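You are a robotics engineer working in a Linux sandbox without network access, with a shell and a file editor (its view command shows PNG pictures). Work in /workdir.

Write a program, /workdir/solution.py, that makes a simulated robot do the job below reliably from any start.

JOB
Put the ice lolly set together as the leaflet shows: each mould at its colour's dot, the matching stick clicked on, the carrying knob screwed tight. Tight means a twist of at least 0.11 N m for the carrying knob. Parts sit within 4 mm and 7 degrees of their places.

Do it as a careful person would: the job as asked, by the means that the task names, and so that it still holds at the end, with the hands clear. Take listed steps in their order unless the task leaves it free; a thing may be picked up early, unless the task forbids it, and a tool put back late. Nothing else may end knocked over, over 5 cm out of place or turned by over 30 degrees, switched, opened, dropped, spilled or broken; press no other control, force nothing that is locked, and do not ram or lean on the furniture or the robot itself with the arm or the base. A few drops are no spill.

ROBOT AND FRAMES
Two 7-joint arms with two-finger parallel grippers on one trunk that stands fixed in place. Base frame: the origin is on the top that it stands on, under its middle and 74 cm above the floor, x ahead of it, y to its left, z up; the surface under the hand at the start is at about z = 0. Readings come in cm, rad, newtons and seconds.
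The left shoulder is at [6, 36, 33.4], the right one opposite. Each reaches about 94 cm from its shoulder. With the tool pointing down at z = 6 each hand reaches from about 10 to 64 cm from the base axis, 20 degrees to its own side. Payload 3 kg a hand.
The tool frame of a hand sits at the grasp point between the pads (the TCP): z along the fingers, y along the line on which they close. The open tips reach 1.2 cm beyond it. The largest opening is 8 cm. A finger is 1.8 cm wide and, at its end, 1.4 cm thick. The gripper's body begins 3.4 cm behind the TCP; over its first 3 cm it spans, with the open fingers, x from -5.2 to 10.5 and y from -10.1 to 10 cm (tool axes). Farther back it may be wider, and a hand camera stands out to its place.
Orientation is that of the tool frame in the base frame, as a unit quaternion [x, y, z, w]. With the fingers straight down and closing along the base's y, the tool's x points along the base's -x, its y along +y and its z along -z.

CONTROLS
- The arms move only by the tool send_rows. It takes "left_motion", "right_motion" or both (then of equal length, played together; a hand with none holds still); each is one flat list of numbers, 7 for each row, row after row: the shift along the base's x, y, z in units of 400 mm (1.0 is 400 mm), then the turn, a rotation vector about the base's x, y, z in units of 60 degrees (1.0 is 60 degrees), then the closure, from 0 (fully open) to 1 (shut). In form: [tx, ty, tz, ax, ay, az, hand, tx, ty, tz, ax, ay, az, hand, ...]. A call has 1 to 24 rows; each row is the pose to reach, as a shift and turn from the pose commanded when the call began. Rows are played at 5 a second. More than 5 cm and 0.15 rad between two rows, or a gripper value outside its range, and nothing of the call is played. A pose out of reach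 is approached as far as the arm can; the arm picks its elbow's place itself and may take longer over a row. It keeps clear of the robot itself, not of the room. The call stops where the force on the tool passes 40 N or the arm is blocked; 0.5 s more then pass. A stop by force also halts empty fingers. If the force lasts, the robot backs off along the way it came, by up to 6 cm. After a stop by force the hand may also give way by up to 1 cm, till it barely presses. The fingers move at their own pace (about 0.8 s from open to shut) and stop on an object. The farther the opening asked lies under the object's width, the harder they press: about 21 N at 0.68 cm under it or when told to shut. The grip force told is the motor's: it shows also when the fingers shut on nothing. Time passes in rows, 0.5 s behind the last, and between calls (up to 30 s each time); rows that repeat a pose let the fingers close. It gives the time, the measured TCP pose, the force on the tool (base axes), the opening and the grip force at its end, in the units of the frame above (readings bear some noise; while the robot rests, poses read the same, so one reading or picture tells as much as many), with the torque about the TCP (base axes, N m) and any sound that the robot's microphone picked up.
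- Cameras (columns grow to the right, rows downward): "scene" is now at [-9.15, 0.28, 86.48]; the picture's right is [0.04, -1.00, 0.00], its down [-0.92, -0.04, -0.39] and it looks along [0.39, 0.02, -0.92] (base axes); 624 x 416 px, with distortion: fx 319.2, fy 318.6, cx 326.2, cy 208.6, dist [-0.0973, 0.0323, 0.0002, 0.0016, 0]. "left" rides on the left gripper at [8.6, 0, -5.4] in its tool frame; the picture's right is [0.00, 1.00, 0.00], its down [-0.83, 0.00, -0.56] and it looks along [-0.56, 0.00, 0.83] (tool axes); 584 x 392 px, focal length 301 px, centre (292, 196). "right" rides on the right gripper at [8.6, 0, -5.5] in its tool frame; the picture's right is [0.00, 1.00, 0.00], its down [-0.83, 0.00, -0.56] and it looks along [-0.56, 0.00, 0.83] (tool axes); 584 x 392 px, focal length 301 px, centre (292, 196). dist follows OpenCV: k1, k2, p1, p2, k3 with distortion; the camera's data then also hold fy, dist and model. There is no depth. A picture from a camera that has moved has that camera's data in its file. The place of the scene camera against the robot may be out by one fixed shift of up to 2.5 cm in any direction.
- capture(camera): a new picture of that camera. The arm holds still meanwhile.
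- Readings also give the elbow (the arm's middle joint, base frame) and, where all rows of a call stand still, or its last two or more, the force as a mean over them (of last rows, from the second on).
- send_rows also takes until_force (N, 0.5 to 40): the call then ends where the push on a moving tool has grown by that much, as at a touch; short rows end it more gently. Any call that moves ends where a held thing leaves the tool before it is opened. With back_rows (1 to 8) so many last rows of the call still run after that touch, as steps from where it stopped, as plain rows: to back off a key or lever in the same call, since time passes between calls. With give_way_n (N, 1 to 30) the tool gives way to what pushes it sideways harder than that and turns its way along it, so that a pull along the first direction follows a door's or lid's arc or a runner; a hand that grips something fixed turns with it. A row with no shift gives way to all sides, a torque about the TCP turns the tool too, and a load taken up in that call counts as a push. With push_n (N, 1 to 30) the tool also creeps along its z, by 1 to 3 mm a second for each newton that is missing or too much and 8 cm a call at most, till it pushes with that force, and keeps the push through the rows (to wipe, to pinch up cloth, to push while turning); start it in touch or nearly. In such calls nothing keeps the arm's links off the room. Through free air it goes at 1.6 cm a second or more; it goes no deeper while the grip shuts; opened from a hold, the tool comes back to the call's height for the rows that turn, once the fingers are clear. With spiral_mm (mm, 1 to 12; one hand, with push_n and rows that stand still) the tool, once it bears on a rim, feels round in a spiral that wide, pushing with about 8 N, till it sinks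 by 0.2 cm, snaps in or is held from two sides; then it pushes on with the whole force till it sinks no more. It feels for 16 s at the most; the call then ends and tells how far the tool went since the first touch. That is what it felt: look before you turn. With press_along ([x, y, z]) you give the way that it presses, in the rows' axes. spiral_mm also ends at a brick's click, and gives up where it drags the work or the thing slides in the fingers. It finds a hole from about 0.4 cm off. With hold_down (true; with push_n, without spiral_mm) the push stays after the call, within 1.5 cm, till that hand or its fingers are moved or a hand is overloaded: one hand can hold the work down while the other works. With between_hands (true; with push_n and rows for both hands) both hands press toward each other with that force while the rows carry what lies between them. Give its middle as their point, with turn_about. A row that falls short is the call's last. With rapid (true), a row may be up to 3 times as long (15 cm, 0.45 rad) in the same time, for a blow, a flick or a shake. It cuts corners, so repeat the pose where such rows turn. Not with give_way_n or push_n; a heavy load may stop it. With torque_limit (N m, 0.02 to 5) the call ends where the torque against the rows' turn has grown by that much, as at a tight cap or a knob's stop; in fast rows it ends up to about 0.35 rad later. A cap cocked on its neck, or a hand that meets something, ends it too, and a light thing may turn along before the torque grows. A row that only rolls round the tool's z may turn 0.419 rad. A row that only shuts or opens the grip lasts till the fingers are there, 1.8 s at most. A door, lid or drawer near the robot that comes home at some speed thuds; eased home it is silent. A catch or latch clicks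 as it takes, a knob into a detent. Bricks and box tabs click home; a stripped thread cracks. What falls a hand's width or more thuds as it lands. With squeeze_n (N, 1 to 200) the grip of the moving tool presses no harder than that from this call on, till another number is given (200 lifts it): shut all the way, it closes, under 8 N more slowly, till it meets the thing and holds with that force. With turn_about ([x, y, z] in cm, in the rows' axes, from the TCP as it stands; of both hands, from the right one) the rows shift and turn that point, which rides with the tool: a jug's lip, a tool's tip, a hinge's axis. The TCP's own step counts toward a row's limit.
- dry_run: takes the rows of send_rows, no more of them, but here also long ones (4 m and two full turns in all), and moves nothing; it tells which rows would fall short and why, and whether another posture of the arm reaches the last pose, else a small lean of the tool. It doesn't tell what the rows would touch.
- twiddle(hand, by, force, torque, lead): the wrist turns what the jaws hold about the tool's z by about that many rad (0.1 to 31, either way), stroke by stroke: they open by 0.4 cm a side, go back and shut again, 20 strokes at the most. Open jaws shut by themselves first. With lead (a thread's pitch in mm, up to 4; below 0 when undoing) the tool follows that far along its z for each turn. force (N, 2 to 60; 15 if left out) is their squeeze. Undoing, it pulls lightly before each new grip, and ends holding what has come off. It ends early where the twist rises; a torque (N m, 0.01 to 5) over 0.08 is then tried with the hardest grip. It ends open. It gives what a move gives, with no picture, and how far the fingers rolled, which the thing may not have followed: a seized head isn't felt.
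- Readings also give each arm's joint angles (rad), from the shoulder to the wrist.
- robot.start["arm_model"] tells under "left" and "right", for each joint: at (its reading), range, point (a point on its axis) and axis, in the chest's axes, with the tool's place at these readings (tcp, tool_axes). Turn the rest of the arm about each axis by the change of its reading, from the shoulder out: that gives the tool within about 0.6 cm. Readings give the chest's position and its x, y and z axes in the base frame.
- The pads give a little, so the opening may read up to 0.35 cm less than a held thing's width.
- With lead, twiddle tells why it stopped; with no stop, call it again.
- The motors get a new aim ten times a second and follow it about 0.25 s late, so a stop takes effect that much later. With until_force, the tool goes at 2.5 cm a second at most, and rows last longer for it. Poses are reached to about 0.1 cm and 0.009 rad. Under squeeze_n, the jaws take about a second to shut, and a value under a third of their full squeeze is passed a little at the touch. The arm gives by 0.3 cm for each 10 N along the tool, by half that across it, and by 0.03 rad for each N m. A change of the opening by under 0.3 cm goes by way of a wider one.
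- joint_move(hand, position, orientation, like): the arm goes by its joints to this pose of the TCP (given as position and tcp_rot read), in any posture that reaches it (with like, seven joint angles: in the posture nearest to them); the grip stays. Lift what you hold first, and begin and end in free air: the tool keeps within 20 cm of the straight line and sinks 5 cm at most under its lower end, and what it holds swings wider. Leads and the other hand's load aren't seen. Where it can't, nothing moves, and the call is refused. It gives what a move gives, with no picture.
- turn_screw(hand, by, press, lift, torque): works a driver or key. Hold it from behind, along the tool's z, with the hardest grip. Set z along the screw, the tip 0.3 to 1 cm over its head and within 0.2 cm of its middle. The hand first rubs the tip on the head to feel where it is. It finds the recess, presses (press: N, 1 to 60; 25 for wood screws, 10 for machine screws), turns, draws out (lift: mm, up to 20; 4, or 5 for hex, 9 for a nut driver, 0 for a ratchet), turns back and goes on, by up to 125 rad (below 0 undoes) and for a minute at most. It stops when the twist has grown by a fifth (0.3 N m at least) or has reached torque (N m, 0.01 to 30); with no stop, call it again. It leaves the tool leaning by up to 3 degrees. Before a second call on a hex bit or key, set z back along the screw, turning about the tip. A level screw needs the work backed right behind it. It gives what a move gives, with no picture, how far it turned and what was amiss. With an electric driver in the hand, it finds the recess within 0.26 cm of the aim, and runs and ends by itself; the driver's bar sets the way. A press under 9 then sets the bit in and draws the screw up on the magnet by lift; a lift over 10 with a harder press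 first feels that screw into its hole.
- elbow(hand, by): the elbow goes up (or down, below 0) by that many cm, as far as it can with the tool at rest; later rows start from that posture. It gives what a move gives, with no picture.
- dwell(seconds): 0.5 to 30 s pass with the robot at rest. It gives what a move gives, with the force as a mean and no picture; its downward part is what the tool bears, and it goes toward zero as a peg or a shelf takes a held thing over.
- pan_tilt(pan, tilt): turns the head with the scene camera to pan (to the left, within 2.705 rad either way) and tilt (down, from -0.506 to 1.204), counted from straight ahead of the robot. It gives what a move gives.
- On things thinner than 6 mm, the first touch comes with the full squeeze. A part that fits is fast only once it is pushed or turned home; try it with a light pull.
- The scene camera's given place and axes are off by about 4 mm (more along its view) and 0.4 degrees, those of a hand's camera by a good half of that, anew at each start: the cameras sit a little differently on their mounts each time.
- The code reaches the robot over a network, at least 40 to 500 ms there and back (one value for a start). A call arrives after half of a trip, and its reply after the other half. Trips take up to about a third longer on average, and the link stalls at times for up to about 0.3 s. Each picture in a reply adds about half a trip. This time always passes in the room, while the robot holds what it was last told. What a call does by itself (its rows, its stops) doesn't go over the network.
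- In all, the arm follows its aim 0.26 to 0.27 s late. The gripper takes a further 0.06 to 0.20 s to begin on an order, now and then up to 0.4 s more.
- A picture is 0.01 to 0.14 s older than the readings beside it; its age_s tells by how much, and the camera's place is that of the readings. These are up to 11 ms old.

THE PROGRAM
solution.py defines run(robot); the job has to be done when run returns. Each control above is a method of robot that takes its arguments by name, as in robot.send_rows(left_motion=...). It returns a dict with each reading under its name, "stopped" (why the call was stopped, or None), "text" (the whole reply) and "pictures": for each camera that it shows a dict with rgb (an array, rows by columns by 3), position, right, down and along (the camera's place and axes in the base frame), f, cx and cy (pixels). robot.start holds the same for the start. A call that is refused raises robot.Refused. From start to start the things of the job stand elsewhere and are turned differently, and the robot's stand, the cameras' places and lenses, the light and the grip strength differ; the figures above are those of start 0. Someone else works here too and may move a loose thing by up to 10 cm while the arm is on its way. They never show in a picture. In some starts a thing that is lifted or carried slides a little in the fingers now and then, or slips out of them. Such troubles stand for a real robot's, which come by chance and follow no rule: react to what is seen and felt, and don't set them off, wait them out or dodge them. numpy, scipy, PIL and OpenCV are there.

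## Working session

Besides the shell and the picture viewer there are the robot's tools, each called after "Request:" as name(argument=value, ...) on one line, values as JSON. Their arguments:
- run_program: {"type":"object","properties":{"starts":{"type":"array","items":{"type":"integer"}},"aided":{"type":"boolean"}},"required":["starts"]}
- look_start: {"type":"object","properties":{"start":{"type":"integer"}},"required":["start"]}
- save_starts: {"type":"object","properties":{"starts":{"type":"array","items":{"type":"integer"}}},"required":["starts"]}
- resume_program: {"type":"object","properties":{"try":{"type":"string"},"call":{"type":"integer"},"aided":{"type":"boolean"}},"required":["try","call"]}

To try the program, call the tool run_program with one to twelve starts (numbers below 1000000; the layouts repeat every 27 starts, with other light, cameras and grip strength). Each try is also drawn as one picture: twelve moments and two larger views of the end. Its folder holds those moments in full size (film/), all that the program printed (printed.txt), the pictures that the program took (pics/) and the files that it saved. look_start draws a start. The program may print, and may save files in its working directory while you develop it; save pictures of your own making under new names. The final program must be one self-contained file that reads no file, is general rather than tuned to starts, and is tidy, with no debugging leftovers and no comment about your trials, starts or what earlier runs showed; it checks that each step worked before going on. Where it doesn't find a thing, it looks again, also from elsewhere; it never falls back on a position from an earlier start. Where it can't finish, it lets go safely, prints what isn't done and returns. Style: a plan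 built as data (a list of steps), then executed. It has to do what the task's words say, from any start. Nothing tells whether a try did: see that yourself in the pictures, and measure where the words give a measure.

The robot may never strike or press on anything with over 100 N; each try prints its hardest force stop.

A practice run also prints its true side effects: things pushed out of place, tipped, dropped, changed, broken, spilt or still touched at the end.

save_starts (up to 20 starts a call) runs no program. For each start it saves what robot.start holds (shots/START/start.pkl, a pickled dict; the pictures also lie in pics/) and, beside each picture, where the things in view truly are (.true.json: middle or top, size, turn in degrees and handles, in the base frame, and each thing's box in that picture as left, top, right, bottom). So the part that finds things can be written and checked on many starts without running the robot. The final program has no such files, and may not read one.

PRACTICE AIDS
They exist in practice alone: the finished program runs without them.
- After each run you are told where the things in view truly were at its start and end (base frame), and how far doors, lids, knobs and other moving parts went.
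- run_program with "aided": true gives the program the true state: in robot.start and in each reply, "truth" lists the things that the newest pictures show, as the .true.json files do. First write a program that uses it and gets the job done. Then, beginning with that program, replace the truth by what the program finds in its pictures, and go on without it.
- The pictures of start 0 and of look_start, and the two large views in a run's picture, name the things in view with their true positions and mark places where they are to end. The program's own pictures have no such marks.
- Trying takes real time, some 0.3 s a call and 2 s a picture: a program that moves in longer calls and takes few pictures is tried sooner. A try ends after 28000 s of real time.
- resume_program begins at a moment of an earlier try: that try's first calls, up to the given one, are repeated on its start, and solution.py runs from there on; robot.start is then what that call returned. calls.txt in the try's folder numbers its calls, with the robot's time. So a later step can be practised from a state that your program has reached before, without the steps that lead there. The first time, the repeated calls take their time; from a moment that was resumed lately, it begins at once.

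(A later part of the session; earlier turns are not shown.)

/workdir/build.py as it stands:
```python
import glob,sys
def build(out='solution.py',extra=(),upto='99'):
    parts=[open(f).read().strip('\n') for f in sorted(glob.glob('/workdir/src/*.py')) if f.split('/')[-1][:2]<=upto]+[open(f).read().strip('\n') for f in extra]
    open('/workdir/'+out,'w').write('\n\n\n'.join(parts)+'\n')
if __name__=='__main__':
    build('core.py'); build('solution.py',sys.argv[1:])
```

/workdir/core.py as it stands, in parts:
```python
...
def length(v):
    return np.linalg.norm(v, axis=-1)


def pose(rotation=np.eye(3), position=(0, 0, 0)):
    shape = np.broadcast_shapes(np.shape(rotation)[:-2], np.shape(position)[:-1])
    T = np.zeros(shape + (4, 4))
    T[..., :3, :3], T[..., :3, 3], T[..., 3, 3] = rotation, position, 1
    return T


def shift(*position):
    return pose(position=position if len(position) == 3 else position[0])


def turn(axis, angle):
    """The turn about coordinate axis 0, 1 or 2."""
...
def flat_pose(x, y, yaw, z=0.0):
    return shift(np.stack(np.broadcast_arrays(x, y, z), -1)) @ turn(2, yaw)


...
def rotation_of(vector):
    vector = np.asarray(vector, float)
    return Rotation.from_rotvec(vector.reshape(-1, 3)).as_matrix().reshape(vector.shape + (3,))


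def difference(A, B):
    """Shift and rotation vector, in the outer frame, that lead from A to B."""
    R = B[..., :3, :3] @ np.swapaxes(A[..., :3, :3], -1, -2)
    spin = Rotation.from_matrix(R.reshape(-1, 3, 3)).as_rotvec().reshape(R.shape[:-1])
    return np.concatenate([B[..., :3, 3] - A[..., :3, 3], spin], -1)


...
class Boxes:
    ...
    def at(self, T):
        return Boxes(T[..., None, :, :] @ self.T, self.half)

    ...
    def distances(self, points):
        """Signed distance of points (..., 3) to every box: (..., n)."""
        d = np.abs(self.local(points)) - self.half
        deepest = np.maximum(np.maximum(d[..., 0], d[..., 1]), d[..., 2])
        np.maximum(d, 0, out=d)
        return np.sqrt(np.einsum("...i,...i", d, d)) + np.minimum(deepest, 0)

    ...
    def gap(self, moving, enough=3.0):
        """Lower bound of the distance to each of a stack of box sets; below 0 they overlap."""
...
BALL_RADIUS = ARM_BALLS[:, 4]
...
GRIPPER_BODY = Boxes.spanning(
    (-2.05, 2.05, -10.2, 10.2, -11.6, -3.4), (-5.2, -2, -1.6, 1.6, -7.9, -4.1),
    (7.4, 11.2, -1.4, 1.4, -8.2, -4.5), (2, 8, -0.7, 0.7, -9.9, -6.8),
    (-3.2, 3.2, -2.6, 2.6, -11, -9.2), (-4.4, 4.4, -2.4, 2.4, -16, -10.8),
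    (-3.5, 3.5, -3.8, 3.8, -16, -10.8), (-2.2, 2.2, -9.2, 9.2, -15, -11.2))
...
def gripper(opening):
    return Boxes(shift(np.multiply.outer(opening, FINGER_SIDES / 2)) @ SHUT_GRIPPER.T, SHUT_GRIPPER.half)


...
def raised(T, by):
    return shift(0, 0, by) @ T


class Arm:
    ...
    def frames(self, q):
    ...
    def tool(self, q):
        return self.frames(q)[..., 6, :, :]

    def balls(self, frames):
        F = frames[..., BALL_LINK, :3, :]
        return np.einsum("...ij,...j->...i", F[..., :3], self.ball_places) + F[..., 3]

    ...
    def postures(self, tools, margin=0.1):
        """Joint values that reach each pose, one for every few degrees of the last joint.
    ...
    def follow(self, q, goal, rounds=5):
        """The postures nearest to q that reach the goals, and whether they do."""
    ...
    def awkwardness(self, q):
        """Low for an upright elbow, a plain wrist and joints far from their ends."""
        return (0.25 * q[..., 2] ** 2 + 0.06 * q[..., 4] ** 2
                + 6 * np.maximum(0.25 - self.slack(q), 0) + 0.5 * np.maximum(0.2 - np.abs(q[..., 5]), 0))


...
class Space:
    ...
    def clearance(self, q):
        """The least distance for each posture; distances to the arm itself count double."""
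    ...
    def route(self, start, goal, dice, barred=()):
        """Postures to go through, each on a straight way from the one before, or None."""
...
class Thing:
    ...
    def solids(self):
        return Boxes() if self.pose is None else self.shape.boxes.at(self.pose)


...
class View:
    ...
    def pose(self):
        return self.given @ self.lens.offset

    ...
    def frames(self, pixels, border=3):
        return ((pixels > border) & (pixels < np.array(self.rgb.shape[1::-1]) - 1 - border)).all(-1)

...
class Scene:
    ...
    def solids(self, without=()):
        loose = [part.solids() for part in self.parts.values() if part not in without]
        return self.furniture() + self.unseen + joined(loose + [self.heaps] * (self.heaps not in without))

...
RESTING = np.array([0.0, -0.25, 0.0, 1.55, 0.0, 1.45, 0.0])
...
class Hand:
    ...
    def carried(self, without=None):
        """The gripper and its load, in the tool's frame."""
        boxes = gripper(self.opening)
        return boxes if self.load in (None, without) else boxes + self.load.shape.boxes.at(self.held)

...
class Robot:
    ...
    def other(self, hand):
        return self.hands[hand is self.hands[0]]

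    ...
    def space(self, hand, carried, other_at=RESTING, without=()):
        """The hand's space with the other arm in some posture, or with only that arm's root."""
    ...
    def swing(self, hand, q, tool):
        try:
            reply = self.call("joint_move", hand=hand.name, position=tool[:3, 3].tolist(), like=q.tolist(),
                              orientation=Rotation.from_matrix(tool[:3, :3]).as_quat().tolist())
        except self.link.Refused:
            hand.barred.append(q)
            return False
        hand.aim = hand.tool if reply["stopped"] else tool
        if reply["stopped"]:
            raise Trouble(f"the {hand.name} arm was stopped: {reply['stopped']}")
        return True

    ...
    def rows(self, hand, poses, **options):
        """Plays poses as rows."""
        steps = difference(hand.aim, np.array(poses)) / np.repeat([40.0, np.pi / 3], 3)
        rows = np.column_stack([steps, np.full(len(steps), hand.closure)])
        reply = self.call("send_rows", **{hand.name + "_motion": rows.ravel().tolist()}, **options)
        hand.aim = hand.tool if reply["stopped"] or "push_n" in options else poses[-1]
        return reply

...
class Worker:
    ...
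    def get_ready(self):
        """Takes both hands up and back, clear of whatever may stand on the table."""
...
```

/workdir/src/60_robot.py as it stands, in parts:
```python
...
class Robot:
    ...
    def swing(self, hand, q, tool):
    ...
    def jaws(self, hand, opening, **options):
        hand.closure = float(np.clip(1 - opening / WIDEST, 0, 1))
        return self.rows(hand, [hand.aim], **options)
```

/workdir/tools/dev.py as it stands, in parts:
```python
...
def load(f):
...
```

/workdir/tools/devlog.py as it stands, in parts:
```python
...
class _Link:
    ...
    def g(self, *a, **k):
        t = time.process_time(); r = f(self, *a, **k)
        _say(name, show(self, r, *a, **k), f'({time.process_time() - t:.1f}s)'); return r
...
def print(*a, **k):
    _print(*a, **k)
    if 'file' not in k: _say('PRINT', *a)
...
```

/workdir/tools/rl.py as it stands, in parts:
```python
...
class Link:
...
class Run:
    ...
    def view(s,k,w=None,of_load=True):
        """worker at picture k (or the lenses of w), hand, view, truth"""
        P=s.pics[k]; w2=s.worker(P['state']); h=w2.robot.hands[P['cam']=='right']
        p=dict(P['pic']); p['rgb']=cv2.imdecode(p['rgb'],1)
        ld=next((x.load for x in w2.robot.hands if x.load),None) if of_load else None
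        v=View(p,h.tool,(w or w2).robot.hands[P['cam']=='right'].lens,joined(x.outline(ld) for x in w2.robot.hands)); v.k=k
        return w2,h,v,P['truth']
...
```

```bash
cd /workdir && sed -n '/survey/,$p' runs/010_start15/dev.txt | grep -v " pic " | sed 's/stopped in row \([0-9]*\).*asked; the.*line/STOP\1/; s/{.until_force.: /uf/; s/send_rows //; s/joint_move/JM/' | cut -c1-170 | head -75
```

```text
[41 113s] survey redm:0.87 oram:0.84 yelm:0.87 grem:0.88 blum:0.86 purm:0.88 reds:0.82 oras:0.65 yels:0.47 gres:0.87 blus:0.86 purs:0.80 knok:0.78 (41.9s)
[41 113s] pick orange mould left z3.6 w2.5 p0 s0.0 k0 q[-0.1  -0.12  0.1   2.86  0.03  0.41 -1.79] (4.7s)
[42 122s]    left [57.01 36.02 68.56] o 3.91 F [1.1, 0.3, 1.3] Tz -0.01    
[43 125s]    JM right [ 57.01 -36.04  68.54] o 7.98 F [0.2, 0.8, -0.4] Tz 0.04    dq 0.02
[44 128s]    JM left [56.75 35.85 49.91] o 3.91 F [0.0, 0.4, 0.0] Tz 0.03    dq 0.01
[45 130s]    JM left [41.72 36.33 12.98] o 3.91 F [-0.8, -0.2, 0.0] Tz 0.03    dq 0.09
[46 130s] refit orange mould 1.00 moved [-0.06  0.03  0.11  0.   -0.   -0.  ] ERR [0.09 0.06 0.01] tilt 0/0 yaw -1 (0.1s)
[47 132s]    left [41.64 36.37 13.11] o 3.91 F [0.0, 0.5, 1.1] Tz 0.02    
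[48 135s]    left [41.7  36.37  8.09] o 3.91 F [-0.3, 0.7, -0.1] Tz -0.01 uf3.5}   
[49 136s]    left [41.69 36.37  8.1 ] o 2.49 F [0.8, 0.9, 0.0] Tz 0.02    
[50 138s]    left [41.68 36.36  8.33] o 2.49 F [1.0, 0.3, -1.1] Tz 0.0 uf10}   
[51 140s]    left [41.61 36.25 12.12] o 2.49 F [-0.2, 0.5, 0.6] Tz 0.0 uf10}   
[52 143s]    left [41.64 36.31 16.04] o 2.49 F [-0.1, 0.0, 0.2] Tz 0.03 uf10}   
[53 143s] inspect orange mould 0.87 held [-0.15 -0.04  3.66] z[ 0.01  0.01 -1.  ] ERR [-0.02 -0.14 -0.02] tilt 0/0 yaw 0 (0.2s)
[54 146s]    JM left [39.63 18.19 31.49] o 2.49 F [1.0, -0.7, 0.4] Tz -0.01    dq 0.02
[55 148s]    JM left [27.27  2.68 16.21] o 2.49 F [-1.3, 0.1, -0.2] Tz -0.01    dq 0.08
[56 148s] inspect orange mould 0.72 held [-0.15 -0.05  3.66] z[ 0.01  0.01 -1.  ] ERR [-0.01  0.05 -0.05] tilt 0/1 yaw -1 (0.2s)
[56 148s] find_seat [27.19  2.76  4.5 ] ERR [ 0.11  0.02 -0.  ] tilt 0/0 yaw 0 (0.1s)
[57 151s]    left [27.27  2.68 16.22] o 2.49 F [0.6, 1.1, -0.5] Tz 0.02    
[58 153s]    left [27.15  2.74 13.32] o 2.49 F [0.2, 0.8, -0.4] Tz 0.02 uf3.5}   
[59 158s]    left [27.31  2.62  8.1 ] o 2.49 F [-0.8, 0.7, 1.5] Tz -0.01 uf5} STOP20, as far along as the tool got  
[60 160s]    left [27.31  2.62  8.1 ] o 3.86 F [0.0, 0.4, -0.3] Tz -0.02    
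[61 162s]    left [27.34  2.59 12.97] o 3.86 F [0.3, 0.3, 0.0] Tz -0.02    
[62 162s] sits_right orange mould True off [0.3  0.01 0.06] ERR [ 0.1  -0.06  0.06] tilt 1/0 yaw 0 (0.1s)
[62 162s] pick orange stick left z3.3 w1.2 p0 s0.0 k0 q[ 1.13  1.08  0.16  0.87 -0.16  1.22 -0.36] (11.5s)
[63 176s]    left [27.33  2.6  12.97] o 2.57 F [0.0, 1.0, 0.2] Tz 0.0    
[64 180s]    JM left [ 33.9  -37.81  14.18] o 2.57 F [0.8, -0.2, 1.0] Tz 0.0    dq 0.03
[65 180s] refit orange stick 0.97 moved [-0.03 -0.12 -0.15  0.04  0.   -0.01] ERR [ 0.   -0.08 -0.22] tilt 3/0 yaw 1 (0.1s)
[66 182s]    left [ 33.85 -38.21  14.01] o 2.57 F [0.2, -0.4, 1.2] Tz 0.02    
[67 186s]    left [ 33.79 -38.05   8.91] o 2.57 F [0.9, 0.4, 0.4] Tz 0.01 uf3.5}   
[68 187s]    left [ 33.8  -38.05   8.93] o 1.17 F [0.6, 0.5, -1.2] Tz 0.0    
[69 188s]    left [ 33.79 -38.01   9.14] o 1.17 F [0.3, 0.5, -0.2] Tz -0.01 uf10}   
[70 191s]    left [ 33.81 -38.11  12.83] o 1.17 F [0.0, 0.2, -0.8] Tz -0.04 uf10}   
[71 194s]    left [ 33.85 -38.09  16.97] o 1.17 F [-0.4, -0.9, -0.6] Tz 0.0 uf10}   
[72 194s] inspect orange stick 0.93 held [ 0.05 -0.01  3.23] z[ 0.04 -0.   -1.  ] ERR [-0.05 -0.17 -0.26] tilt 1/0 yaw -1 (0.1s)
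[73 199s]    JM left [27.28  2.69 18.86] o 1.17 F [0.3, 0.4, -0.5] Tz 0.01    dq 0.01
[74 199s] inspect orange stick 0.81 held [-0.07 -0.    2.99] z[ 0.14  0.   -0.99] ERR [ 0.15 -0.19  0.07] tilt 6/1 yaw -1 (0.1s)
[74 199s] find_seat [27.34  2.59  7.6 ] ERR [ 0.04 -0.01 -0.  ] tilt 0/0 yaw 0 (0.2s)
[75 202s]    left [27.61  2.4  18.63] o 1.17 F [-0.5, -0.5, 0.4] Tz -0.03    
[76 206s]    left [27.55  2.5  11.84] o 1.17 F [0.5, -0.5, 0.7] Tz 0.03 uf3.5}   
[77 208s]    left [27.66  2.16 10.77] o 1.17 F [-0.4, 0.4, 3.3] Tz 0.0 uf12} STOP7, as far along as the tool got  
[78 209s]    left [27.55  2.24 10.76] o 2.67 F [0.1, -0.1, -0.2] Tz 0.0    
[79 211s]    left [28.11  1.66 15.66] o 2.67 F [-0.2, -0.2, -1.1] Tz 0.01    
[80 211s] sits_right orange stick True off [ 0.21  0.   -0.19] ERR [ 0.22 -0.23 -0.39] tilt 2/4 yaw -0 (0.1s)
[80 211s] pick knob right z4.4 w3.1 p0 s0.0 k0 q[ 0.64  0.9   0.86  1.53 -0.74  1.07 -3.09] (14.9s)
[81 228s]    right [ 57.02 -35.96  68.53] o 4.49 F [-0.8, 0.4, 0.7] Tz 0.0    
[82 232s]    JM left [57.01 35.95 68.52] o 2.67 F [-0.3, -0.8, 0.2] Tz 0.0    dq 0.01
[83 236s]    JM right [ 45.41 -20.4   84.57] o 4.49 F [0.7, 0.9, -0.2] Tz 0.01    dq 0.02
[84 238s]    JM right [55.06 10.88 50.7 ] o 4.49 F [-0.4, 0.1, 0.1] Tz -0.03    dq 0.00
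[85 241s]    JM right [25.59 31.36 14.96] o 4.49 F [0.2, 0.1, 0.8] Tz 0.01    dq 0.01
[86 241s] refit knob 0.86 moved [-0.05 -0.25 -0.   -0.07 -0.01  0.01] ERR [ 0.04 -0.33 -0.17] tilt 4/0 yaw 14 (0.1s)
[87 243s]    right [25.33 31.61 14.92] o 4.49 F [0.6, -0.4, 1.0] Tz -0.03    
[88 246s]    right [25.47 31.6  11.36] o 4.49 F [0.5, -0.2, -0.3] Tz -0.02 uf3.5}   
[89 248s]    right [25.49 31.59 11.36] o 2.92 F [-0.3, -0.1, 0.0] Tz 0.04    
[90 249s]    right [25.56 31.51 11.46] o 2.92 F [-0.1, 0.5, 0.6] Tz 0.0 uf10}   
[91 252s]    right [25.58 31.57 15.2 ] o 2.92 F [0.6, 0.0, 0.0] Tz 0.03 uf10}   
[92 255s]    right [25.56 31.5  19.34] o 2.92 F [0.0, -0.2, 0.2] Tz 0.01 uf10}   
[93 255s] inspect knob 0.74 held [ 0.69 -0.07  4.73] z[-0.05  0.01 -1.  ] ERR [0.   0.54 0.87] tilt 1/0 yaw 14 (0.2s)
[94 259s]    JM right [24.33  0.17 48.87] o 2.91 F [0.3, 0.0, 0.0] Tz 0.0    dq 0.01
[95 261s]    JM right [24.38  0.18 22.88] o 2.91 F [-0.2, 0.0, -0.1] Tz -0.01    dq 0.02
[96 261s] inspect knob 0.48 held [ 0.67 -0.06  5.82] z[-0.2   0.   -0.98] ERR [0.44 0.17 0.14] tilt 9/2 yaw 12 (1.4s)
[96 261s] find_seat [24.78  0.35 10.15] ERR [ 0.08  0.05 -0.  ] tilt 0/0 yaw 0 (0.1s)
[97 265s]    right [25.28  0.42 24.05] o 2.91 F [0.0, -1.4, 0.6] Tz 0.02    
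[98 269s]    right [25.38  0.37 17.74] o 2.91 F [0.8, 0.3, -0.1] Tz 0.01 uf3.5}   
[99 271s]    right [25.27  0.48 16.2 ] o 2.91 F [0.3, 0.3, 0.1] Tz -0.02 uf5} STOP8, as far along as the tool got  
[100 274s]    right [25.18  0.29 23.92] o 2.91 F [-0.2, 0.0, -0.4] Tz -0.01    
[100 274s] PRINT Trying to knob: it did not go into its seat.
[101 274s] inspect knob 0.59 held [ 0.49 -0.04  5.89] z[-0.17 -0.   -0.98] ERR [0.39 0.17 0.05] tilt 2/8 yaw 11 (1.3s)
[102 277s]    JM right [25.31  0.43 24.02] o 2.91 F [0.8, 0.3, -0.6] Tz 0.01    dq 0.02
[103 277s] inspect knob 0.51 held [ 0.58 -0.04  5.89] z[-0.2  -0.01 -0.98] ERR [0.44 0.19 0.02] tilt 1/7 yaw 12 (1.4s)
[103 277s] find_seat [24.79  0.39 10.15] ERR [ 0.09  0.09 -0.  ] tilt 0/0 yaw 0 (0.1s)
[104 280s]    right [25.41  0.41 23.99] o 2.91 F [-0.3, 0.3, 0.5] Tz 0.0    
[105 284s]    right [25.47  0.5  17.92] o 2.91 F [0.6, 0.3, -0.3] Tz 0.02 uf3.5}   
[106 286s]    right [25.39  0.37 16.18] o 2.91 F [0.7, 0.8, 0.5] Tz 0.01 uf5} STOP8, as far along as the tool got  
[107 289s]    right [25.16  0.4  24.13] o 2.91 F [0.3, 0.0, 0.2] Tz 0.02    
```

```bash
cd /workdir && ls runs/010_start15; grep "^\[77 " runs/010_start15/dev.txt; sed -n 86,89p runs/010_start15/calls.txt | cut -c1-400; cat > /tmp/a.py <<'EOF'
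from rl import *
np.set_printoptions(linewidth=220,precision=2,suppress=True)
for s in range(27):
    d=pickle.load(open(f'shots/{s}/start.pkl','rb')); print(s,np.array(d['left_joint angles']),np.array(d['left_position']),np.array(d['right_joint angles']),np.array(d['right_position']))
print(d['arm_model']['right']['range'])
EOF
./py /tmp/a.py
```

```text
calls.txt
dev.txt
film
film.png
log.pkl
pics
printed.txt
solution.py
[77 208s]    send_rows left [27.66  2.16 10.77] o 1.17 F [-0.4, 0.4, 3.3] Tz 0.0 {'until_force': 12} stopped in row 7 (left hand): the force on the tool changed by as much as was asked; the commanded pose now lies on the row's line, as far along as the tool got  
86 243.2 s send_rows
87 245.8 s send_rows
88 247.9 s send_rows
89 249.2 s send_rows
0 [ 0.08 -0.42  0.08  2.55  0.04  1.01  0.14] [45.77 29.35 31.5 ] [ 0.29  0.1   0.08  2.08 -0.01  0.96  0.37] [ 58.62 -16.01  28.26]
1 [ 0.08 -0.06  0.09  2.09  0.01  1.12  0.17] [58.44 26.91 35.35] [ 0.22  0.09  0.08  2.03 -0.01  1.02  0.31] [ 60.32 -19.02  30.33]
2 [ 0.02 -0.27  0.07  2.36  0.02  1.05  0.08] [51.46 31.61 33.46] [ 0.49 -0.05  0.1   2.3   0.01  0.89  0.59] [47.9  -7.69 27.  ]
3 [ 0.19 -0.28  0.1   2.46  0.03  0.97  0.26] [48.34 23.41 30.29] [ 0.13 -0.27  0.15  2.38  0.04  1.03  0.25] [ 49.66 -23.09  32.49]
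4 [-0.07 -0.07  0.02  2.13  0.    1.09 -0.04] [58.43 38.09 34.34] [ 0.28  0.18  0.09  1.78 -0.02  1.18  0.37] [ 63.32 -14.64  35.26]
5 [ 0.07 -0.    0.07  2.2   0.    0.95  0.15] [58.36 28.21 28.61] [ 0.1  -0.33  0.13  2.36  0.05  1.11  0.2 ] [ 49.14 -25.43  35.62]
6 [ 0.4   0.24  0.1   1.85 -0.03  1.05  0.52] [60.08  6.44 29.58] [-0.05 -0.36  0.01  2.56  0.01  0.94 -0.04] [ 47.22 -37.54  29.31]
7 [ 0.04 -0.18 -0.02  2.48 -0.01  0.85  0.02] [51.38 35.27 26.05] [ 0.26  0.24  0.08  1.86 -0.02  1.04  0.35] [ 64.27 -15.77  29.04]
8 [ 0.39  0.16  0.08  1.99 -0.02  0.99  0.48] [58.37  9.44 28.32] [ 1.07 -0.51 -0.76  2.54 -0.4   1.02  0.59] [ 45.79 -24.92  29.81]
9 [ 0.14 -0.25  0.04  2.29  0.01  1.1   0.18] [52.13 27.33 35.43] [ 0.1  -0.18  0.07  2.26  0.02  1.07  0.16] [ 54.01 -27.46  34.07]
10 [ 0.07  0.05  0.08  2.14 -0.01  0.95  0.15] [60.1  27.79 28.25] [ 0.11 -0.02  0.1   2.08  0.    1.08  0.21] [ 58.93 -24.61  33.53]
11 [-0.07 -0.2   0.47  2.35  0.11  0.97  0.33] [49.64 16.94 30.11] [ 0.22  0.01  0.09  2.25 -0.    0.89  0.3 ] [ 55.92 -20.33  26.37]
12 [ 0.26 -0.16  0.1   2.35  0.02  0.95  0.35] [50.88 19.08 29.61] [ 0.1   0.13  0.09  1.9  -0.01  1.12  0.2 ] [ 64.14 -25.04  33.58]
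13 [ 0.1  -0.1   0.1   2.22  0.01  1.02  0.2 ] [55.85 25.59 31.84] [ 0.    0.35 -0.    1.84  0.    0.95  0.  ] [ 69.44 -36.01  24.07]
14 [ 0.49  0.24  0.06  1.94 -0.02  0.96  0.56] [57.55  4.5  26.37] [-0.21 -0.25  0.01  2.35  0.    1.04 -0.2 ] [ 51.42 -44.97  33.14]
15 [ 0.29 -0.15  0.09  2.3   0.02  0.99  0.37] [51.41 17.76 31.  ] [ 0.04 -0.23  0.07  2.25  0.02  1.13  0.1 ] [ 53.47 -30.68  36.37]
16 [-0.01 -0.04  0.38  2.31  0.02  0.87  0.36] [53.14 17.55 26.18] [-0.07 -0.1   0.    2.23  0.    1.01 -0.07] [ 56.73 -39.52  31.43]
17 [ 0.23  0.29  0.08  1.63 -0.03  1.22  0.31] [67.86 16.98 34.97] [ 0.   -0.47  0.02  2.64  0.01  0.97  0.01] [ 44.24 -35.17  29.62]
18 [ 0.21  0.02  0.08  1.95 -0.    1.17  0.29] [59.91 19.91 36.85] [ 0.09  0.02  0.09  2.15 -0.    0.97  0.18] [ 59.28 -26.3   29.27]
19 [-0.1  -0.34  0.44  2.43  0.17  1.03  0.23] [47.29 20.43 32.13] [ 0.01  0.02 -0.01  2.3   0.    0.82  0.  ] [ 57.31 -36.01  24.08]
20 [ 0.21 -0.24  0.13  2.35  0.04  1.03  0.32] [49.7  20.09 32.69] [ 0.08 -0.1   0.37  2.26  0.04  0.97  0.42] [ 51.36 -13.73  30.12]
21 [ 0.11 -0.09  0.07  2.14  0.01  1.09  0.18] [57.23 26.61 34.4 ] [ 0.08 -0.29  0.09  2.37  0.03  1.06  0.15] [ 50.45 -27.95  33.82]
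22 [ 0.26 -0.03  0.1   2.08  0.    1.1   0.36] [56.44 16.83 34.4 ] [0.08 0.   0.05 2.09 0.   1.05 0.14] [ 59.98 -28.59  32.38]
23 [ 0.39  0.14  0.09  2.04 -0.02  0.96  0.5 ] [56.96  9.15 27.47] [-0.04 -0.27  0.01  2.43  0.    0.98 -0.04] [ 50.74 -37.45  30.93]
24 [ 0.63  0.07 -0.17  2.17  0.01  0.91  0.45] [54.75 11.73 26.49] [ 0.08 -0.06  0.08  2.2   0.01  1.01  0.16] [ 57.24 -27.62  31.18]
25 [ 0.5   0.13  0.07  1.91 -0.01  1.11  0.58] [55.82  4.23 33.12] [ 0.04 -0.2   0.    2.49  0.    0.85  0.04] [ 50.9  -34.31  26.31]
26 [ 0.33 -0.07  0.08  2.15  0.01  1.06  0.41] [53.94 15.19 33.13] [ 0.05 -0.21  0.07  2.44  0.02  0.92  0.11] [ 51.42 -30.41  28.43]
[[-2.86234, 2.86234], [-1.72788, 1.72788], [-2.86234, 2.86234], [0.10472, 3.03687], [-2.86234, 2.86234], [-0.57596, 3.12414], [-3.64774, 2.07694]]
```

```bash
cd /workdir && cat > /tmp/a.py <<'EOF'
from rl import *
np.set_printoptions(linewidth=220,precision=2,suppress=True)
R=Run('010_start2'); w=Worker(Link(R.d)); rb=w.robot; L,H=rb.hands
st=R.events[-1][2]; print('end q',st['hands']['right']['q'])
for h in rb.hands:
    up=raised(h.aim,36-h.aim[2,3]); h.q=h.arm.follow(h.q,up)[0]
    sp=rb.space(h,h.carried(),rb.other(h).q); way=sp.route(h.q,RESTING,rb.dice)
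    for q in way: print(h.name,q,h.arm.tool(q)[:3,3],h.arm.frames(q)[3,:3,3])
    h.q=RESTING
for q in ([0,-0.25,0,1.55,0,1.45,0],[0,-0.55,0,1.75,0,1.75,0],[0,-0.6,0,1.6,0,1.9,0],[0,-0.6,0,1.9,0,1.6,0]):
    q=np.array(q); print(q,H.arm.frames(q)[[3,5,6],:3,3].ravel(), rb.space(H,H.carried(),None).clearance(q[None]))
EOF
./py /tmp/a.py; grep -h "dq" runs/009*/dev.txt runs/010*/dev.txt | awk '{print $NF}' | sort -n | awk '{a[NR]=$1} END{print NR, a[int(NR*.5)], a[int(NR*.9)], a[int(NR*.97)], a[NR-3], a[NR-2],a[NR-1],a[NR]}'
```

```text
end q [ 0.87 -0.7   0.04  2.14 -1.02  1.78  0.52]
left [ 0.02 -0.32  0.06  1.98  0.02  1.48  0.08] [51.46 31.61 50.  ] [ 3.83 35.56 65.97]
left [ 0.02 -0.22  0.06  1.56  0.02  1.8   0.08] [51.46 31.61 62.  ] [ 7.27 35.47 66.02]
left [ 0.   -0.11  0.    1.04  0.    1.82  0.  ] [52.43 36.01 79.59] [10.63 36.01 65.72]
left [ 0.   -0.25  0.    1.55  0.    1.45  0.  ] [57.01 36.01 68.5 ] [ 6.19 36.01 66.05]
right [-0.38 -1.14  0.41  2.22 -0.51  1.14  0.04] [ 34.05 -33.28  74.66] [-16.55 -23.45  53.4 ]
right [ 0.   -0.25  0.    1.55  0.    1.45  0.  ] [ 57.01 -35.99  68.5 ] [  6.19 -35.99  66.05]
[ 0.   -0.25  0.    1.55  0.    1.45  0.  ] [  6.19 -35.99  66.05  40.98 -35.99  84.27  57.01 -35.99  68.5 ] [1.5]
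[ 0.   -0.55  0.    1.75  0.    1.75  0.  ] [ -3.47 -35.99  64.64  29.33 -35.99  86.25  41.91 -35.99  67.6 ] [3.23]
[ 0.  -0.6  0.   1.6  0.   1.9  0. ] [ -5.02 -35.99  64.13  22.83 -35.99  91.82  36.33 -35.99  73.83] [3.23]
[ 0.  -0.6  0.   1.9  0.   1.6  0. ] [ -5.02 -35.99  64.13  29.77 -35.99  82.35  43.27 -35.99  64.36] [3.23]
254 0.01 0.06 0.14 0.41 0.98 1.05 1.26
```

```bash
cd /workdir && grep -B2 -A2 "dq 1.05" runs/009*/dev.txt runs/010*/dev.txt | cut -c1-220; grep -h REFUSED runs/009*/dev.txt runs/010*/dev.txt | cut -c1-260; grep -h "dq 0.[2-9]" runs/009*/dev.txt runs/010*/dev.txt | cut -c1-120; sed -n '/^\[80 /,/^\[88 /p' runs/010_start15/dev.txt | grep pick
```

```text
runs/009_start23/dev.txt-[1 1s]    send_rows left [57.04  9.05 36.09] o 7.99 F [-0.7, -0.6, -0.1] Tz -0.03    
runs/009_start23/dev.txt-[2 3s]    send_rows left [52.04  8.83 38.1 ] o 7.99 F [0.1, 0.1, 0.1] Tz 0.04    
runs/009_start23/dev.txt:[3 6s]    joint_move left [34.87 33.45 77.98] o 7.99 F [0.0, -1.1, 0.0] Tz 0.04    dq 1.05
runs/009_start23/dev.txt-[4 8s]    joint_move left [57.03 36.02 68.52] o 7.99 F [0.7, 0.4, -1.0] Tz 0.04    dq 0.01
runs/009_start23/dev.txt-[5 9s]    send_rows right [ 50.78 -37.57  35.98] o 8.01 F [-0.1, 0.0, 0.2] Tz 0.0    
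[112 244s] REFUSED joint_move it found no way there; nothing moved
[121 254s] REFUSED joint_move it found no way there; nothing moved
[3 3s] REFUSED joint_move it found no way there; nothing moved
[2 1s] REFUSED joint_move it found no way there; nothing moved
[3 3s] REFUSED joint_move it found no way there; nothing moved
[7 12s]    joint_move right [ 34.02 -33.3   74.67] o 8.02 F [0.8, 0.4, 0.0] Tz 0.03    dq 0.98
[36 96s]    joint_move left [34.33  0.72 42.85] o 7.98 F [0.1, -0.3, -0.2] Tz 0.01    dq 0.21
[45 120s]    joint_move left [34.04 49.04 11.92] o 5.9 F [0.1, 0.3, -1.1] Tz 0.0    dq 0.41
[80 211s] pick knob right z4.4 w3.1 p0 s0.0 k0 q[ 0.64  0.9   0.86  1.53 -0.74  1.07 -3.09] (14.9s)
```

```bash
cd /workdir && cat > /tmp/a.py <<'EOF'
from rl import *
np.set_printoptions(linewidth=220,precision=2,suppress=True)
R=Run('010_start15')
k=[i for i,P in enumerate(R.pics) if P['n']==86][0]
w,h,v,tr=R.view(k); print(h.tool,h.q)
L=w.robot.other(h); B=L.arm.balls(L.arm.frames(L.q))
for z in (14.9,11.36,9.9):
    T=h.tool.copy(); T[2,3]=z; g=gripper(4.5).at(T); q=h.arm.follow(h.q,T)[0]
    d=g.distances(B)-BALL_RADIUS[:,None]; print(z,d.min(),np.unravel_index(d.argmin(),d.shape), L.arm.foot.gap(g), w.robot.space(h,GRIPPER_BODY,L.q,[w.scene.parts['knob']]).clearance(q[None]))
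    HB=h.arm.balls(h.arm.frames(q)); D=length(HB[:,None]-B)-BALL_RADIUS[:,None]-BALL_RADIUS; print('  balls',D.min(),np.unravel_index(D.argmin(),D.shape), (w.scene.head.distances(HB)-BALL_RADIUS[:,None]).min(0), q)
    print('  parts',{n:round(float(p.solids().gap(g)),1) for n,p in w.scene.parts.items() if p.solids().gap(g)<3})
EOF
./py /tmp/a.py; ls runs/010_start15/film | head -20
```

```text
[[-0.06  1.    0.   25.59]
 [ 1.    0.06 -0.01 31.36]
 [-0.01  0.   -1.   14.96]
 [ 0.    0.    0.    1.  ]] [ 0.64  0.9   0.86  1.52 -0.74  1.07 -3.09]
14.9 3.9766374117760765 (np.int64(2), np.int64(0)) 10.967991554660353 [2.34]
  balls 3.3374576032559258 (np.int64(23), np.int64(7)) [23.73 26.07 15.37] [ 0.64  0.9   0.86  1.52 -0.75  1.07 -3.09]
  parts {}
11.36 3.7917439167598506 (np.int64(2), np.int64(0)) 8.861790067209958 [2.39]
  balls 3.3939412822475443 (np.int64(23), np.int64(7)) [23.73 24.61 15.34] [ 0.66  0.95  0.82  1.52 -0.78  1.03 -3.08]
  parts {'red mould': 2.7, 'knob': 0.6}
9.9 3.7849577519218034 (np.int64(2), np.int64(0)) 7.727677893425268 [2.66]
  balls 3.6614728911521564 (np.int64(23), np.int64(7)) [23.73 23.64 15.3 ] [ 0.67  0.97  0.81  1.52 -0.79  1.01 -3.07]
  parts {'red mould': 2.4, 'knob': 0.6}
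00_0s.png
01_20s.png
02_31s.png
03_51s.png
04_97s.png
05_113s.png
06_138s.png
07_158s.png
08_199s.png
09_241s.png
10_269s.png
11_304s.png
```

```bash
cd /workdir && cat > solution.py <<'EOF'
import numpy as np
def run(robot):
    print([k for k in robot.start if 'arm' in k or 'chest' in k or 'head' in k])
    def rows(d,n=6): return [v for k in range(1,n+1) for v in (d[0]/40*k/n,d[1]/40*k/n,d[2]/40*k/n,0,0,0,0.45)]
    for d in ((0,0,-5),(1,0,-5),(2,0,-5),(3,0,-5),(0,-2,-5),(0,2,-5),(-2,0,0),(-4,0,0),(0,4,0)):
        print(d,robot.dry_run(right_motion=rows(d))['text'][:330])
    r=robot.send_rows(right_motion=rows((0,0,-5))); print(r['text'][:700]); print({k:v for k,v in r.items() if k not in('text','pictures') and 'left' not in k})
EOF
```

```text
(no output)
```

Request:
resume_program(try="010_start15", call=87)

```text
start 15: the program ran to its end; ended at 243 s after 10 calls; force stops 0; side effects: none; picture: runs/011_start15/film.png
truly, at the start (base frame, cm): lolly rack middle [24.6, 0.4, 3.2], turned -47.0 degrees; red lolly mould middle [32.8, 30.0, 4.5], turned -100.0 degrees; orange lolly mould middle [41.6, 36.3, 4.5], turned -100.0 degrees; yellow lolly mould middle [31.4, 22.4, 4.5], turned -100.0 degrees; green lolly mould middle [43.0, 7.1, 4.0], turned 26.0 degrees; blue lolly mould middle [34.3, 37.7, 4.5], turned -100.0 degrees; purple lolly mould middle [40.2, 28.7, 4.5], turned -100.0 degrees; red lolly stick middle [41.9, -38.2, 5.9], turned -94.0 degrees; orange lolly stick middle [33.9, -37.7, 5.9], turned -94.0 degrees; yellow lolly stick middle [42.3, -30.4, 5.9], turned -94.0 degrees; green lolly stick middle [34.8, -22.1, 5.9], turned -94.0 degrees; blue lolly stick middle [48.2, -7.9, 2.9], turned 5.0 degrees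; purple lolly stick middle [34.3, -29.9, 5.9], turned -94.0 degrees; carrying knob middle [25.5, 31.4, 5.7], turned 80.0 degrees; lolly leaflet middle [61.5, 6.9, 13.3], turned -89.0 degrees; orange t-shirt middle [61.8, -40.3, 3.6]
truly, at the end (base frame, cm): lolly rack middle [24.8, 0.3, 3.2], turned -47.0 degrees; red lolly mould middle [32.8, 30.0, 4.5], turned -100.0 degrees; orange lolly mould middle [27.2, 2.7, 4.5], turned 133.0 degrees; yellow lolly mould middle [31.4, 22.4, 4.5], turned -100.0 degrees; green lolly mould middle [43.0, 7.1, 4.0], turned 26.0 degrees; blue lolly mould middle [34.3, 37.7, 4.5], turned -100.0 degrees; purple lolly mould middle [40.2, 28.7, 4.5], turned -100.0 degrees; orange lolly stick middle [27.2, 2.7, 7.8], turned -46.0 degrees; yellow lolly stick middle [42.3, -30.4, 5.9], turned -94.0 degrees; green lolly stick middle [34.8, -22.1, 5.9], turned -94.0 degrees; blue lolly stick middle [48.2, -7.9, 2.9], turned 5.0 degrees; purple lolly stick middle [34.3, -29.9, 5.9], turned -94.0 degrees; carrying knob middle [25.5, 31.4, 5.7], turned 80.0 degrees; mould block middle [32.8, 30.0, 1.1], turned -100.0 degrees; second window sash middle [85.4, 13.3, 75.0], turned to 0.0 degrees (shut 0.0, open 80.0); green t-shirt middle [61.2, 41.7, 3.2]
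truly, parts that move: second window sash turns from 0 (shut) to 80 (open) degrees: 0 at the start, 0 to 0 on the way, 0 at the end
hes the last pose)
(0, 2, -5) right hand would fall short: row 1, 2, 3, 4, 5, 6 (row 1: the arm would meet the robot's body; short by 0.9 cm and 0.0 rad; no clear posture reaches the last pose from here; it does with the tool turned by [0.175, 0.192, -0.017] rad about the base axes)
(-2, 0, 0) right hand would fall short: row 1, 2, 3, 4, 5, 6 (row 1: the arm would meet the robot's body; short by 0.3 cm and 0.0 rad; no clear posture reaches the last pose from here; it does with the tool turned by [-0.017, 0.262, -0.017] rad about the base axes)
(-4, 0, 0) right hand would fall short: row 1, 2, 3, 4, 5, 6 (row 1: the arm would meet the robot's body; short by 0.7 cm and 0.0 rad; no clear posture reaches the last pose from here; it does with the tool turned by [-0.017, 0.262, -0.017] rad about the base axes)
(0, 4, 0) right hand would fall short: row 1, 2, 3, 4, 5, 6 (row 1: the arm would meet the robot's body; short by 0.7 cm and 0.0 rad; no clear posture reaches the last pose from here; it does with the tool turned by [0.175, 0.192, -0.017] rad about the base axes)
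time: 243.0
left_position: [57.06, 35.94, 68.45]
left_tcp_rot: [-0.001, 0.981, -0.001, 0.196]
left_wrist_force: [0.5, 0.2, -0.5]
left_wrist_torque: [0.02, -0.02, -0.04]
left_opening: 2.66
left_gripper_force: 0.0
left_joint angles: [0.009, -0.251, -0.007, 1.555, -0.002, 1.443, 0.003]
left_elbow: [5.88, 36.34, 66.08]
right_position: [25.46, 31.58, 11.36]
right_tcp_rot: [0.682, 0.731, -0.021, 0.027]
right_wrist_force: [0.4, 1.3, -0.3]
right_wrist_torque: [0.0, -0.01, -0.04]
right_opening: 4.38
right_gripper_force: 0.1
right_joint angles: [0.703, 0.974, 0.81, 1.447, -0.764, 1.119, -3.101]
right_elbow: [24.64, -12.52, 46.63]
right hand out of reach, approached as far as the arm can: row 1 (row 1:
{'stopped': None, 'time': 243.0, 'right_position': [25.46, 31.58, 11.36], 'right_tcp_rot': [0.682, 0.731, -0.021, 0.027], 'right_wrist_force': [0.4, 1.3, -0.3], 'right_wrist_torque': [0.0, -0.01, -0.04], 'right_opening': 4.38, 'right_gripper_force': 0.1, 'right_joint angles': [0.703, 0.974, 0.81, 1.447, -0.764, 1.119, -3.101], 'right_elbow': [24.64, -12.52, 46.63], 'right hand out of reach, approached as far as the arm can': "row 1 (row 1: the arm would meet the robot's body; short by 0.9 cm and 0.0 rad)", "right joints allow a turn about the tool's z of": [0.0, -0.524], 'chest position': [0.01, -0.0, 33.39], 'chest axes': [[1.0, 0.0, 0.0], [0.0, 1.0, 0.0], [0.0, 0.0, 1.0]], 'head pan, tilt': [-0.035, 1.122]}
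```

```bash
cd /workdir && cut -c1-300 runs/011_start15/printed.txt | head -6; grep -o "right hand out of reach.*" runs/011_start15/printed.txt | head -2 | cut -c1-300
```

```text
['right hand out of reach, approached as far as the arm can', 'chest position', 'chest axes', 'head pan, tilt', 'arm_model']
(0, 0, -5) right hand would fall short: row 1, 2, 3, 4, 5, 6 (row 1: the arm would meet the robot's body; short by 0.8 cm and 0.0 rad; no clear posture reaches the last pose from here; it does with the tool turned by [-0.017, 0.262, -0.017] rad about the base axes)
(1, 0, -5) right hand would fall short: row 1, 2, 3, 4, 5, 6 (row 1: the arm would meet the robot's body; short by 0.9 cm and 0.0 rad; another posture of the arm reaches the last pose)
(2, 0, -5) right hand would fall short: row 1, 2, 3, 4, 5, 6 (row 1: the arm would meet the robot's body; short by 0.9 cm and 0.0 rad; another posture of the arm reaches the last pose)
(3, 0, -5) every row is in reach
(0, -2, -5) right hand would fall short: row 1, 2, 3, 4, 5, 6 (row 1: the arm would meet the robot's body; short by 0.9 cm and 0.0 rad; another posture of the arm reaches the last pose)
right hand out of reach, approached as far as the arm can', 'chest position', 'chest axes', 'head pan, tilt', 'arm_model']
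right hand out of reach, approached as far as the arm can: row 1 (row 1:
```

```bash
cd /workdir && sed -i 's/^RESTING = .*/RESTING = np.array([0.0, -0.6, 0.0, 1.9, 0.0, 1.6, 0.0])/' src/60_robot.py && cat > tools/x_dry.py <<'EOF'
import pickle,re
def run(link):
    w=Worker(link); rb=w.robot; L,R=rb.hands; out=[]
    w.get_ready()
    print('rest',L.q,R.q)
    def dry(h,poses,tag):
        steps=difference(h.aim,np.array(poses))/np.repeat([40.0,np.pi/3],3)
        rows=np.column_stack([steps,np.full(len(steps),h.closure)])
        try: t=link.dry_run(**{h.name+'_motion':rows.ravel().tolist()})['text']
        except link.Refused as e: t='REF '+str(e)
        out.append(dict(tag=tag,hand=h.name,poses=np.array(poses),text=t,q={x.name:x.q for x in rb.hands},op={x.name:x.opening for x in rb.hands}))
    down=lambda x,y,z,yaw: flat_pose(x,y,yaw,z)@turn(1,np.pi)
    def goto(h,T):
        q,_=h.arm.postures(T[None]); q=q[h.arm.awkwardness(q).argmin()]; rb.swing(h,q,T)
    rb.jaws(R,3); 
    for yaw in (0,np.pi/2,np.pi,-np.pi/2):
        goto(R,down(38,8,38,yaw))
        for z in (2,7,12,20,30):
            for ang in (0,-0.7,-1.4):
                d=np.array([np.cos(ang),np.sin(ang)])
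                dry(R,[down(*(np.array([6,36])+d*(28-0.75*k)),z,yaw) for k in range(24)],('col',yaw,z,ang))
            dry(R,[down(26-0.8*k,0,z,yaw) for k in range(24)],('head',yaw,z,0))
    # own column, leaning tools
    for yaw in (0,np.pi/2,np.pi):
        goto(R,down(40,-20,30,yaw))
        for z in (2,7,12):
            for ang in (0,0.8,1.5):
                for lean in (0,0.5):
                    d=np.array([np.cos(ang),np.sin(ang)]); Rl=pose(rotation_of(lean*np.array([-d[1],d[0],0])))
                    dry(R,[shift(*(np.array([6,-36])+d*(30-0.9*k)),z)@Rl@pose(down(0,0,0,yaw)[:3,:3]) for k in range(24)],('own',yaw,z,ang,lean))
    # hand to hand
    goto(R,down(38,-22,38,0)); rb.jaws(L,0.3)
    for la,lyaw in ((1.2,0),(1.2,np.pi/2),(0.7,0)):
        TL=shift(38,0,36)@turn(0,-la)@pose(down(0,0,0,lyaw)[:3,:3]); goto(R,down(38,-25,38,0)); goto(L,TL)
        for ra in (0,0.7,1.4):
            for ryaw in (0,np.pi/2,-np.pi/2):
                TR=shift(38,0,36)@turn(0,ra)@pose(down(0,0,0,ryaw)[:3,:3])
                dry(R,[shift(0,-(16-0.7*k),0)@TR for k in range(24)],('hand',la,lyaw,ra,ryaw))
    pickle.dump(out,open('dry.pkl','wb'))
EOF
./py build.py tools/x_dry.py
```

```text
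(no output)
```

Request:
run_program(starts=[2])

```text
start 2: the program ran to its end; ended at 87 s after 181 calls; force stops 0; side effects: none; picture: runs/012_start2/film.png
truly, at the start (base frame, cm): lolly rack middle [20.4, 8.0, 3.2], turned 13.0 degrees; red lolly mould middle [29.5, 33.5, 4.5], turned -90.0 degrees; orange lolly mould middle [37.0, 41.3, 4.5], turned -90.0 degrees; yellow lolly mould middle [29.5, 25.7, 4.5], turned -90.0 degrees; green lolly mould middle [37.2, 18.5, 4.0], turned 49.0 degrees; blue lolly mould middle [29.5, 41.3, 4.5], turned -90.0 degrees; purple lolly mould middle [37.0, 33.5, 4.5], turned -90.0 degrees; red lolly stick middle [33.7, -30.2, 5.9], turned -93.0 degrees; orange lolly stick middle [26.9, -35.6, 5.7], turned -2.0 degrees; yellow lolly stick middle [34.1, -22.4, 5.9], turned -93.0 degrees; green lolly stick middle [26.5, -14.2, 5.9], turned -93.0 degrees; blue lolly stick middle [34.5, -14.6, 5.9], turned -93.0 degrees; purple lolly stick middle [10.9, -21.8, 1.9], turned 165.0 degrees; carrying knob middle [21.4, 31.7, 3.4], turned -137.0 degrees; lolly leaflet middle [53.4, -0.7, 13.3], turned -89.0 degrees; drying stand middle [30.1, -22.2, 3.4], turned -93.0 degrees
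truly, at the end (base frame, cm): lolly rack middle [20.4, 8.0, 3.2], turned 13.0 degrees; red lolly mould middle [29.5, 33.5, 4.5], turned -90.0 degrees; orange lolly mould middle [37.0, 41.3, 4.5], turned -90.0 degrees; yellow lolly mould middle [29.5, 25.7, 4.5], turned -90.0 degrees; green lolly mould middle [37.2, 18.5, 4.0], turned 49.0 degrees; blue lolly mould middle [29.5, 41.3, 4.5], turned -90.0 degrees; purple lolly mould middle [37.0, 33.5, 4.5], turned -90.0 degrees; red lolly stick middle [33.7, -30.2, 5.9], turned -93.0 degrees; orange lolly stick middle [26.9, -35.6, 5.7], turned -2.0 degrees; yellow lolly stick middle [34.1, -22.4, 5.9], turned -93.0 degrees; green lolly stick middle [26.5, -14.2, 5.9], turned -93.0 degrees; blue lolly stick middle [34.5, -14.6, 5.9], turned -93.0 degrees; purple lolly stick middle [10.9, -21.8, 1.9], turned 165.0 degrees; carrying knob middle [21.4, 31.7, 3.4], turned -137.0 degrees; lolly leaflet middle [53.4, -0.7, 13.3], turned -89.0 degrees; drying stand middle [30.1, -22.2, 3.4], turned -93.0 degrees
truly, parts that move: second window sash turns from 0 (shut) to 80 (open) degrees: 0 at the start, 0 to 0 on the way, 0 at the end
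rest [-0.002 -0.602  0.002  1.902  0.     1.597  0.003] [ 0.002 -0.602 -0.003  1.904  0.002  1.595  0.002]
```

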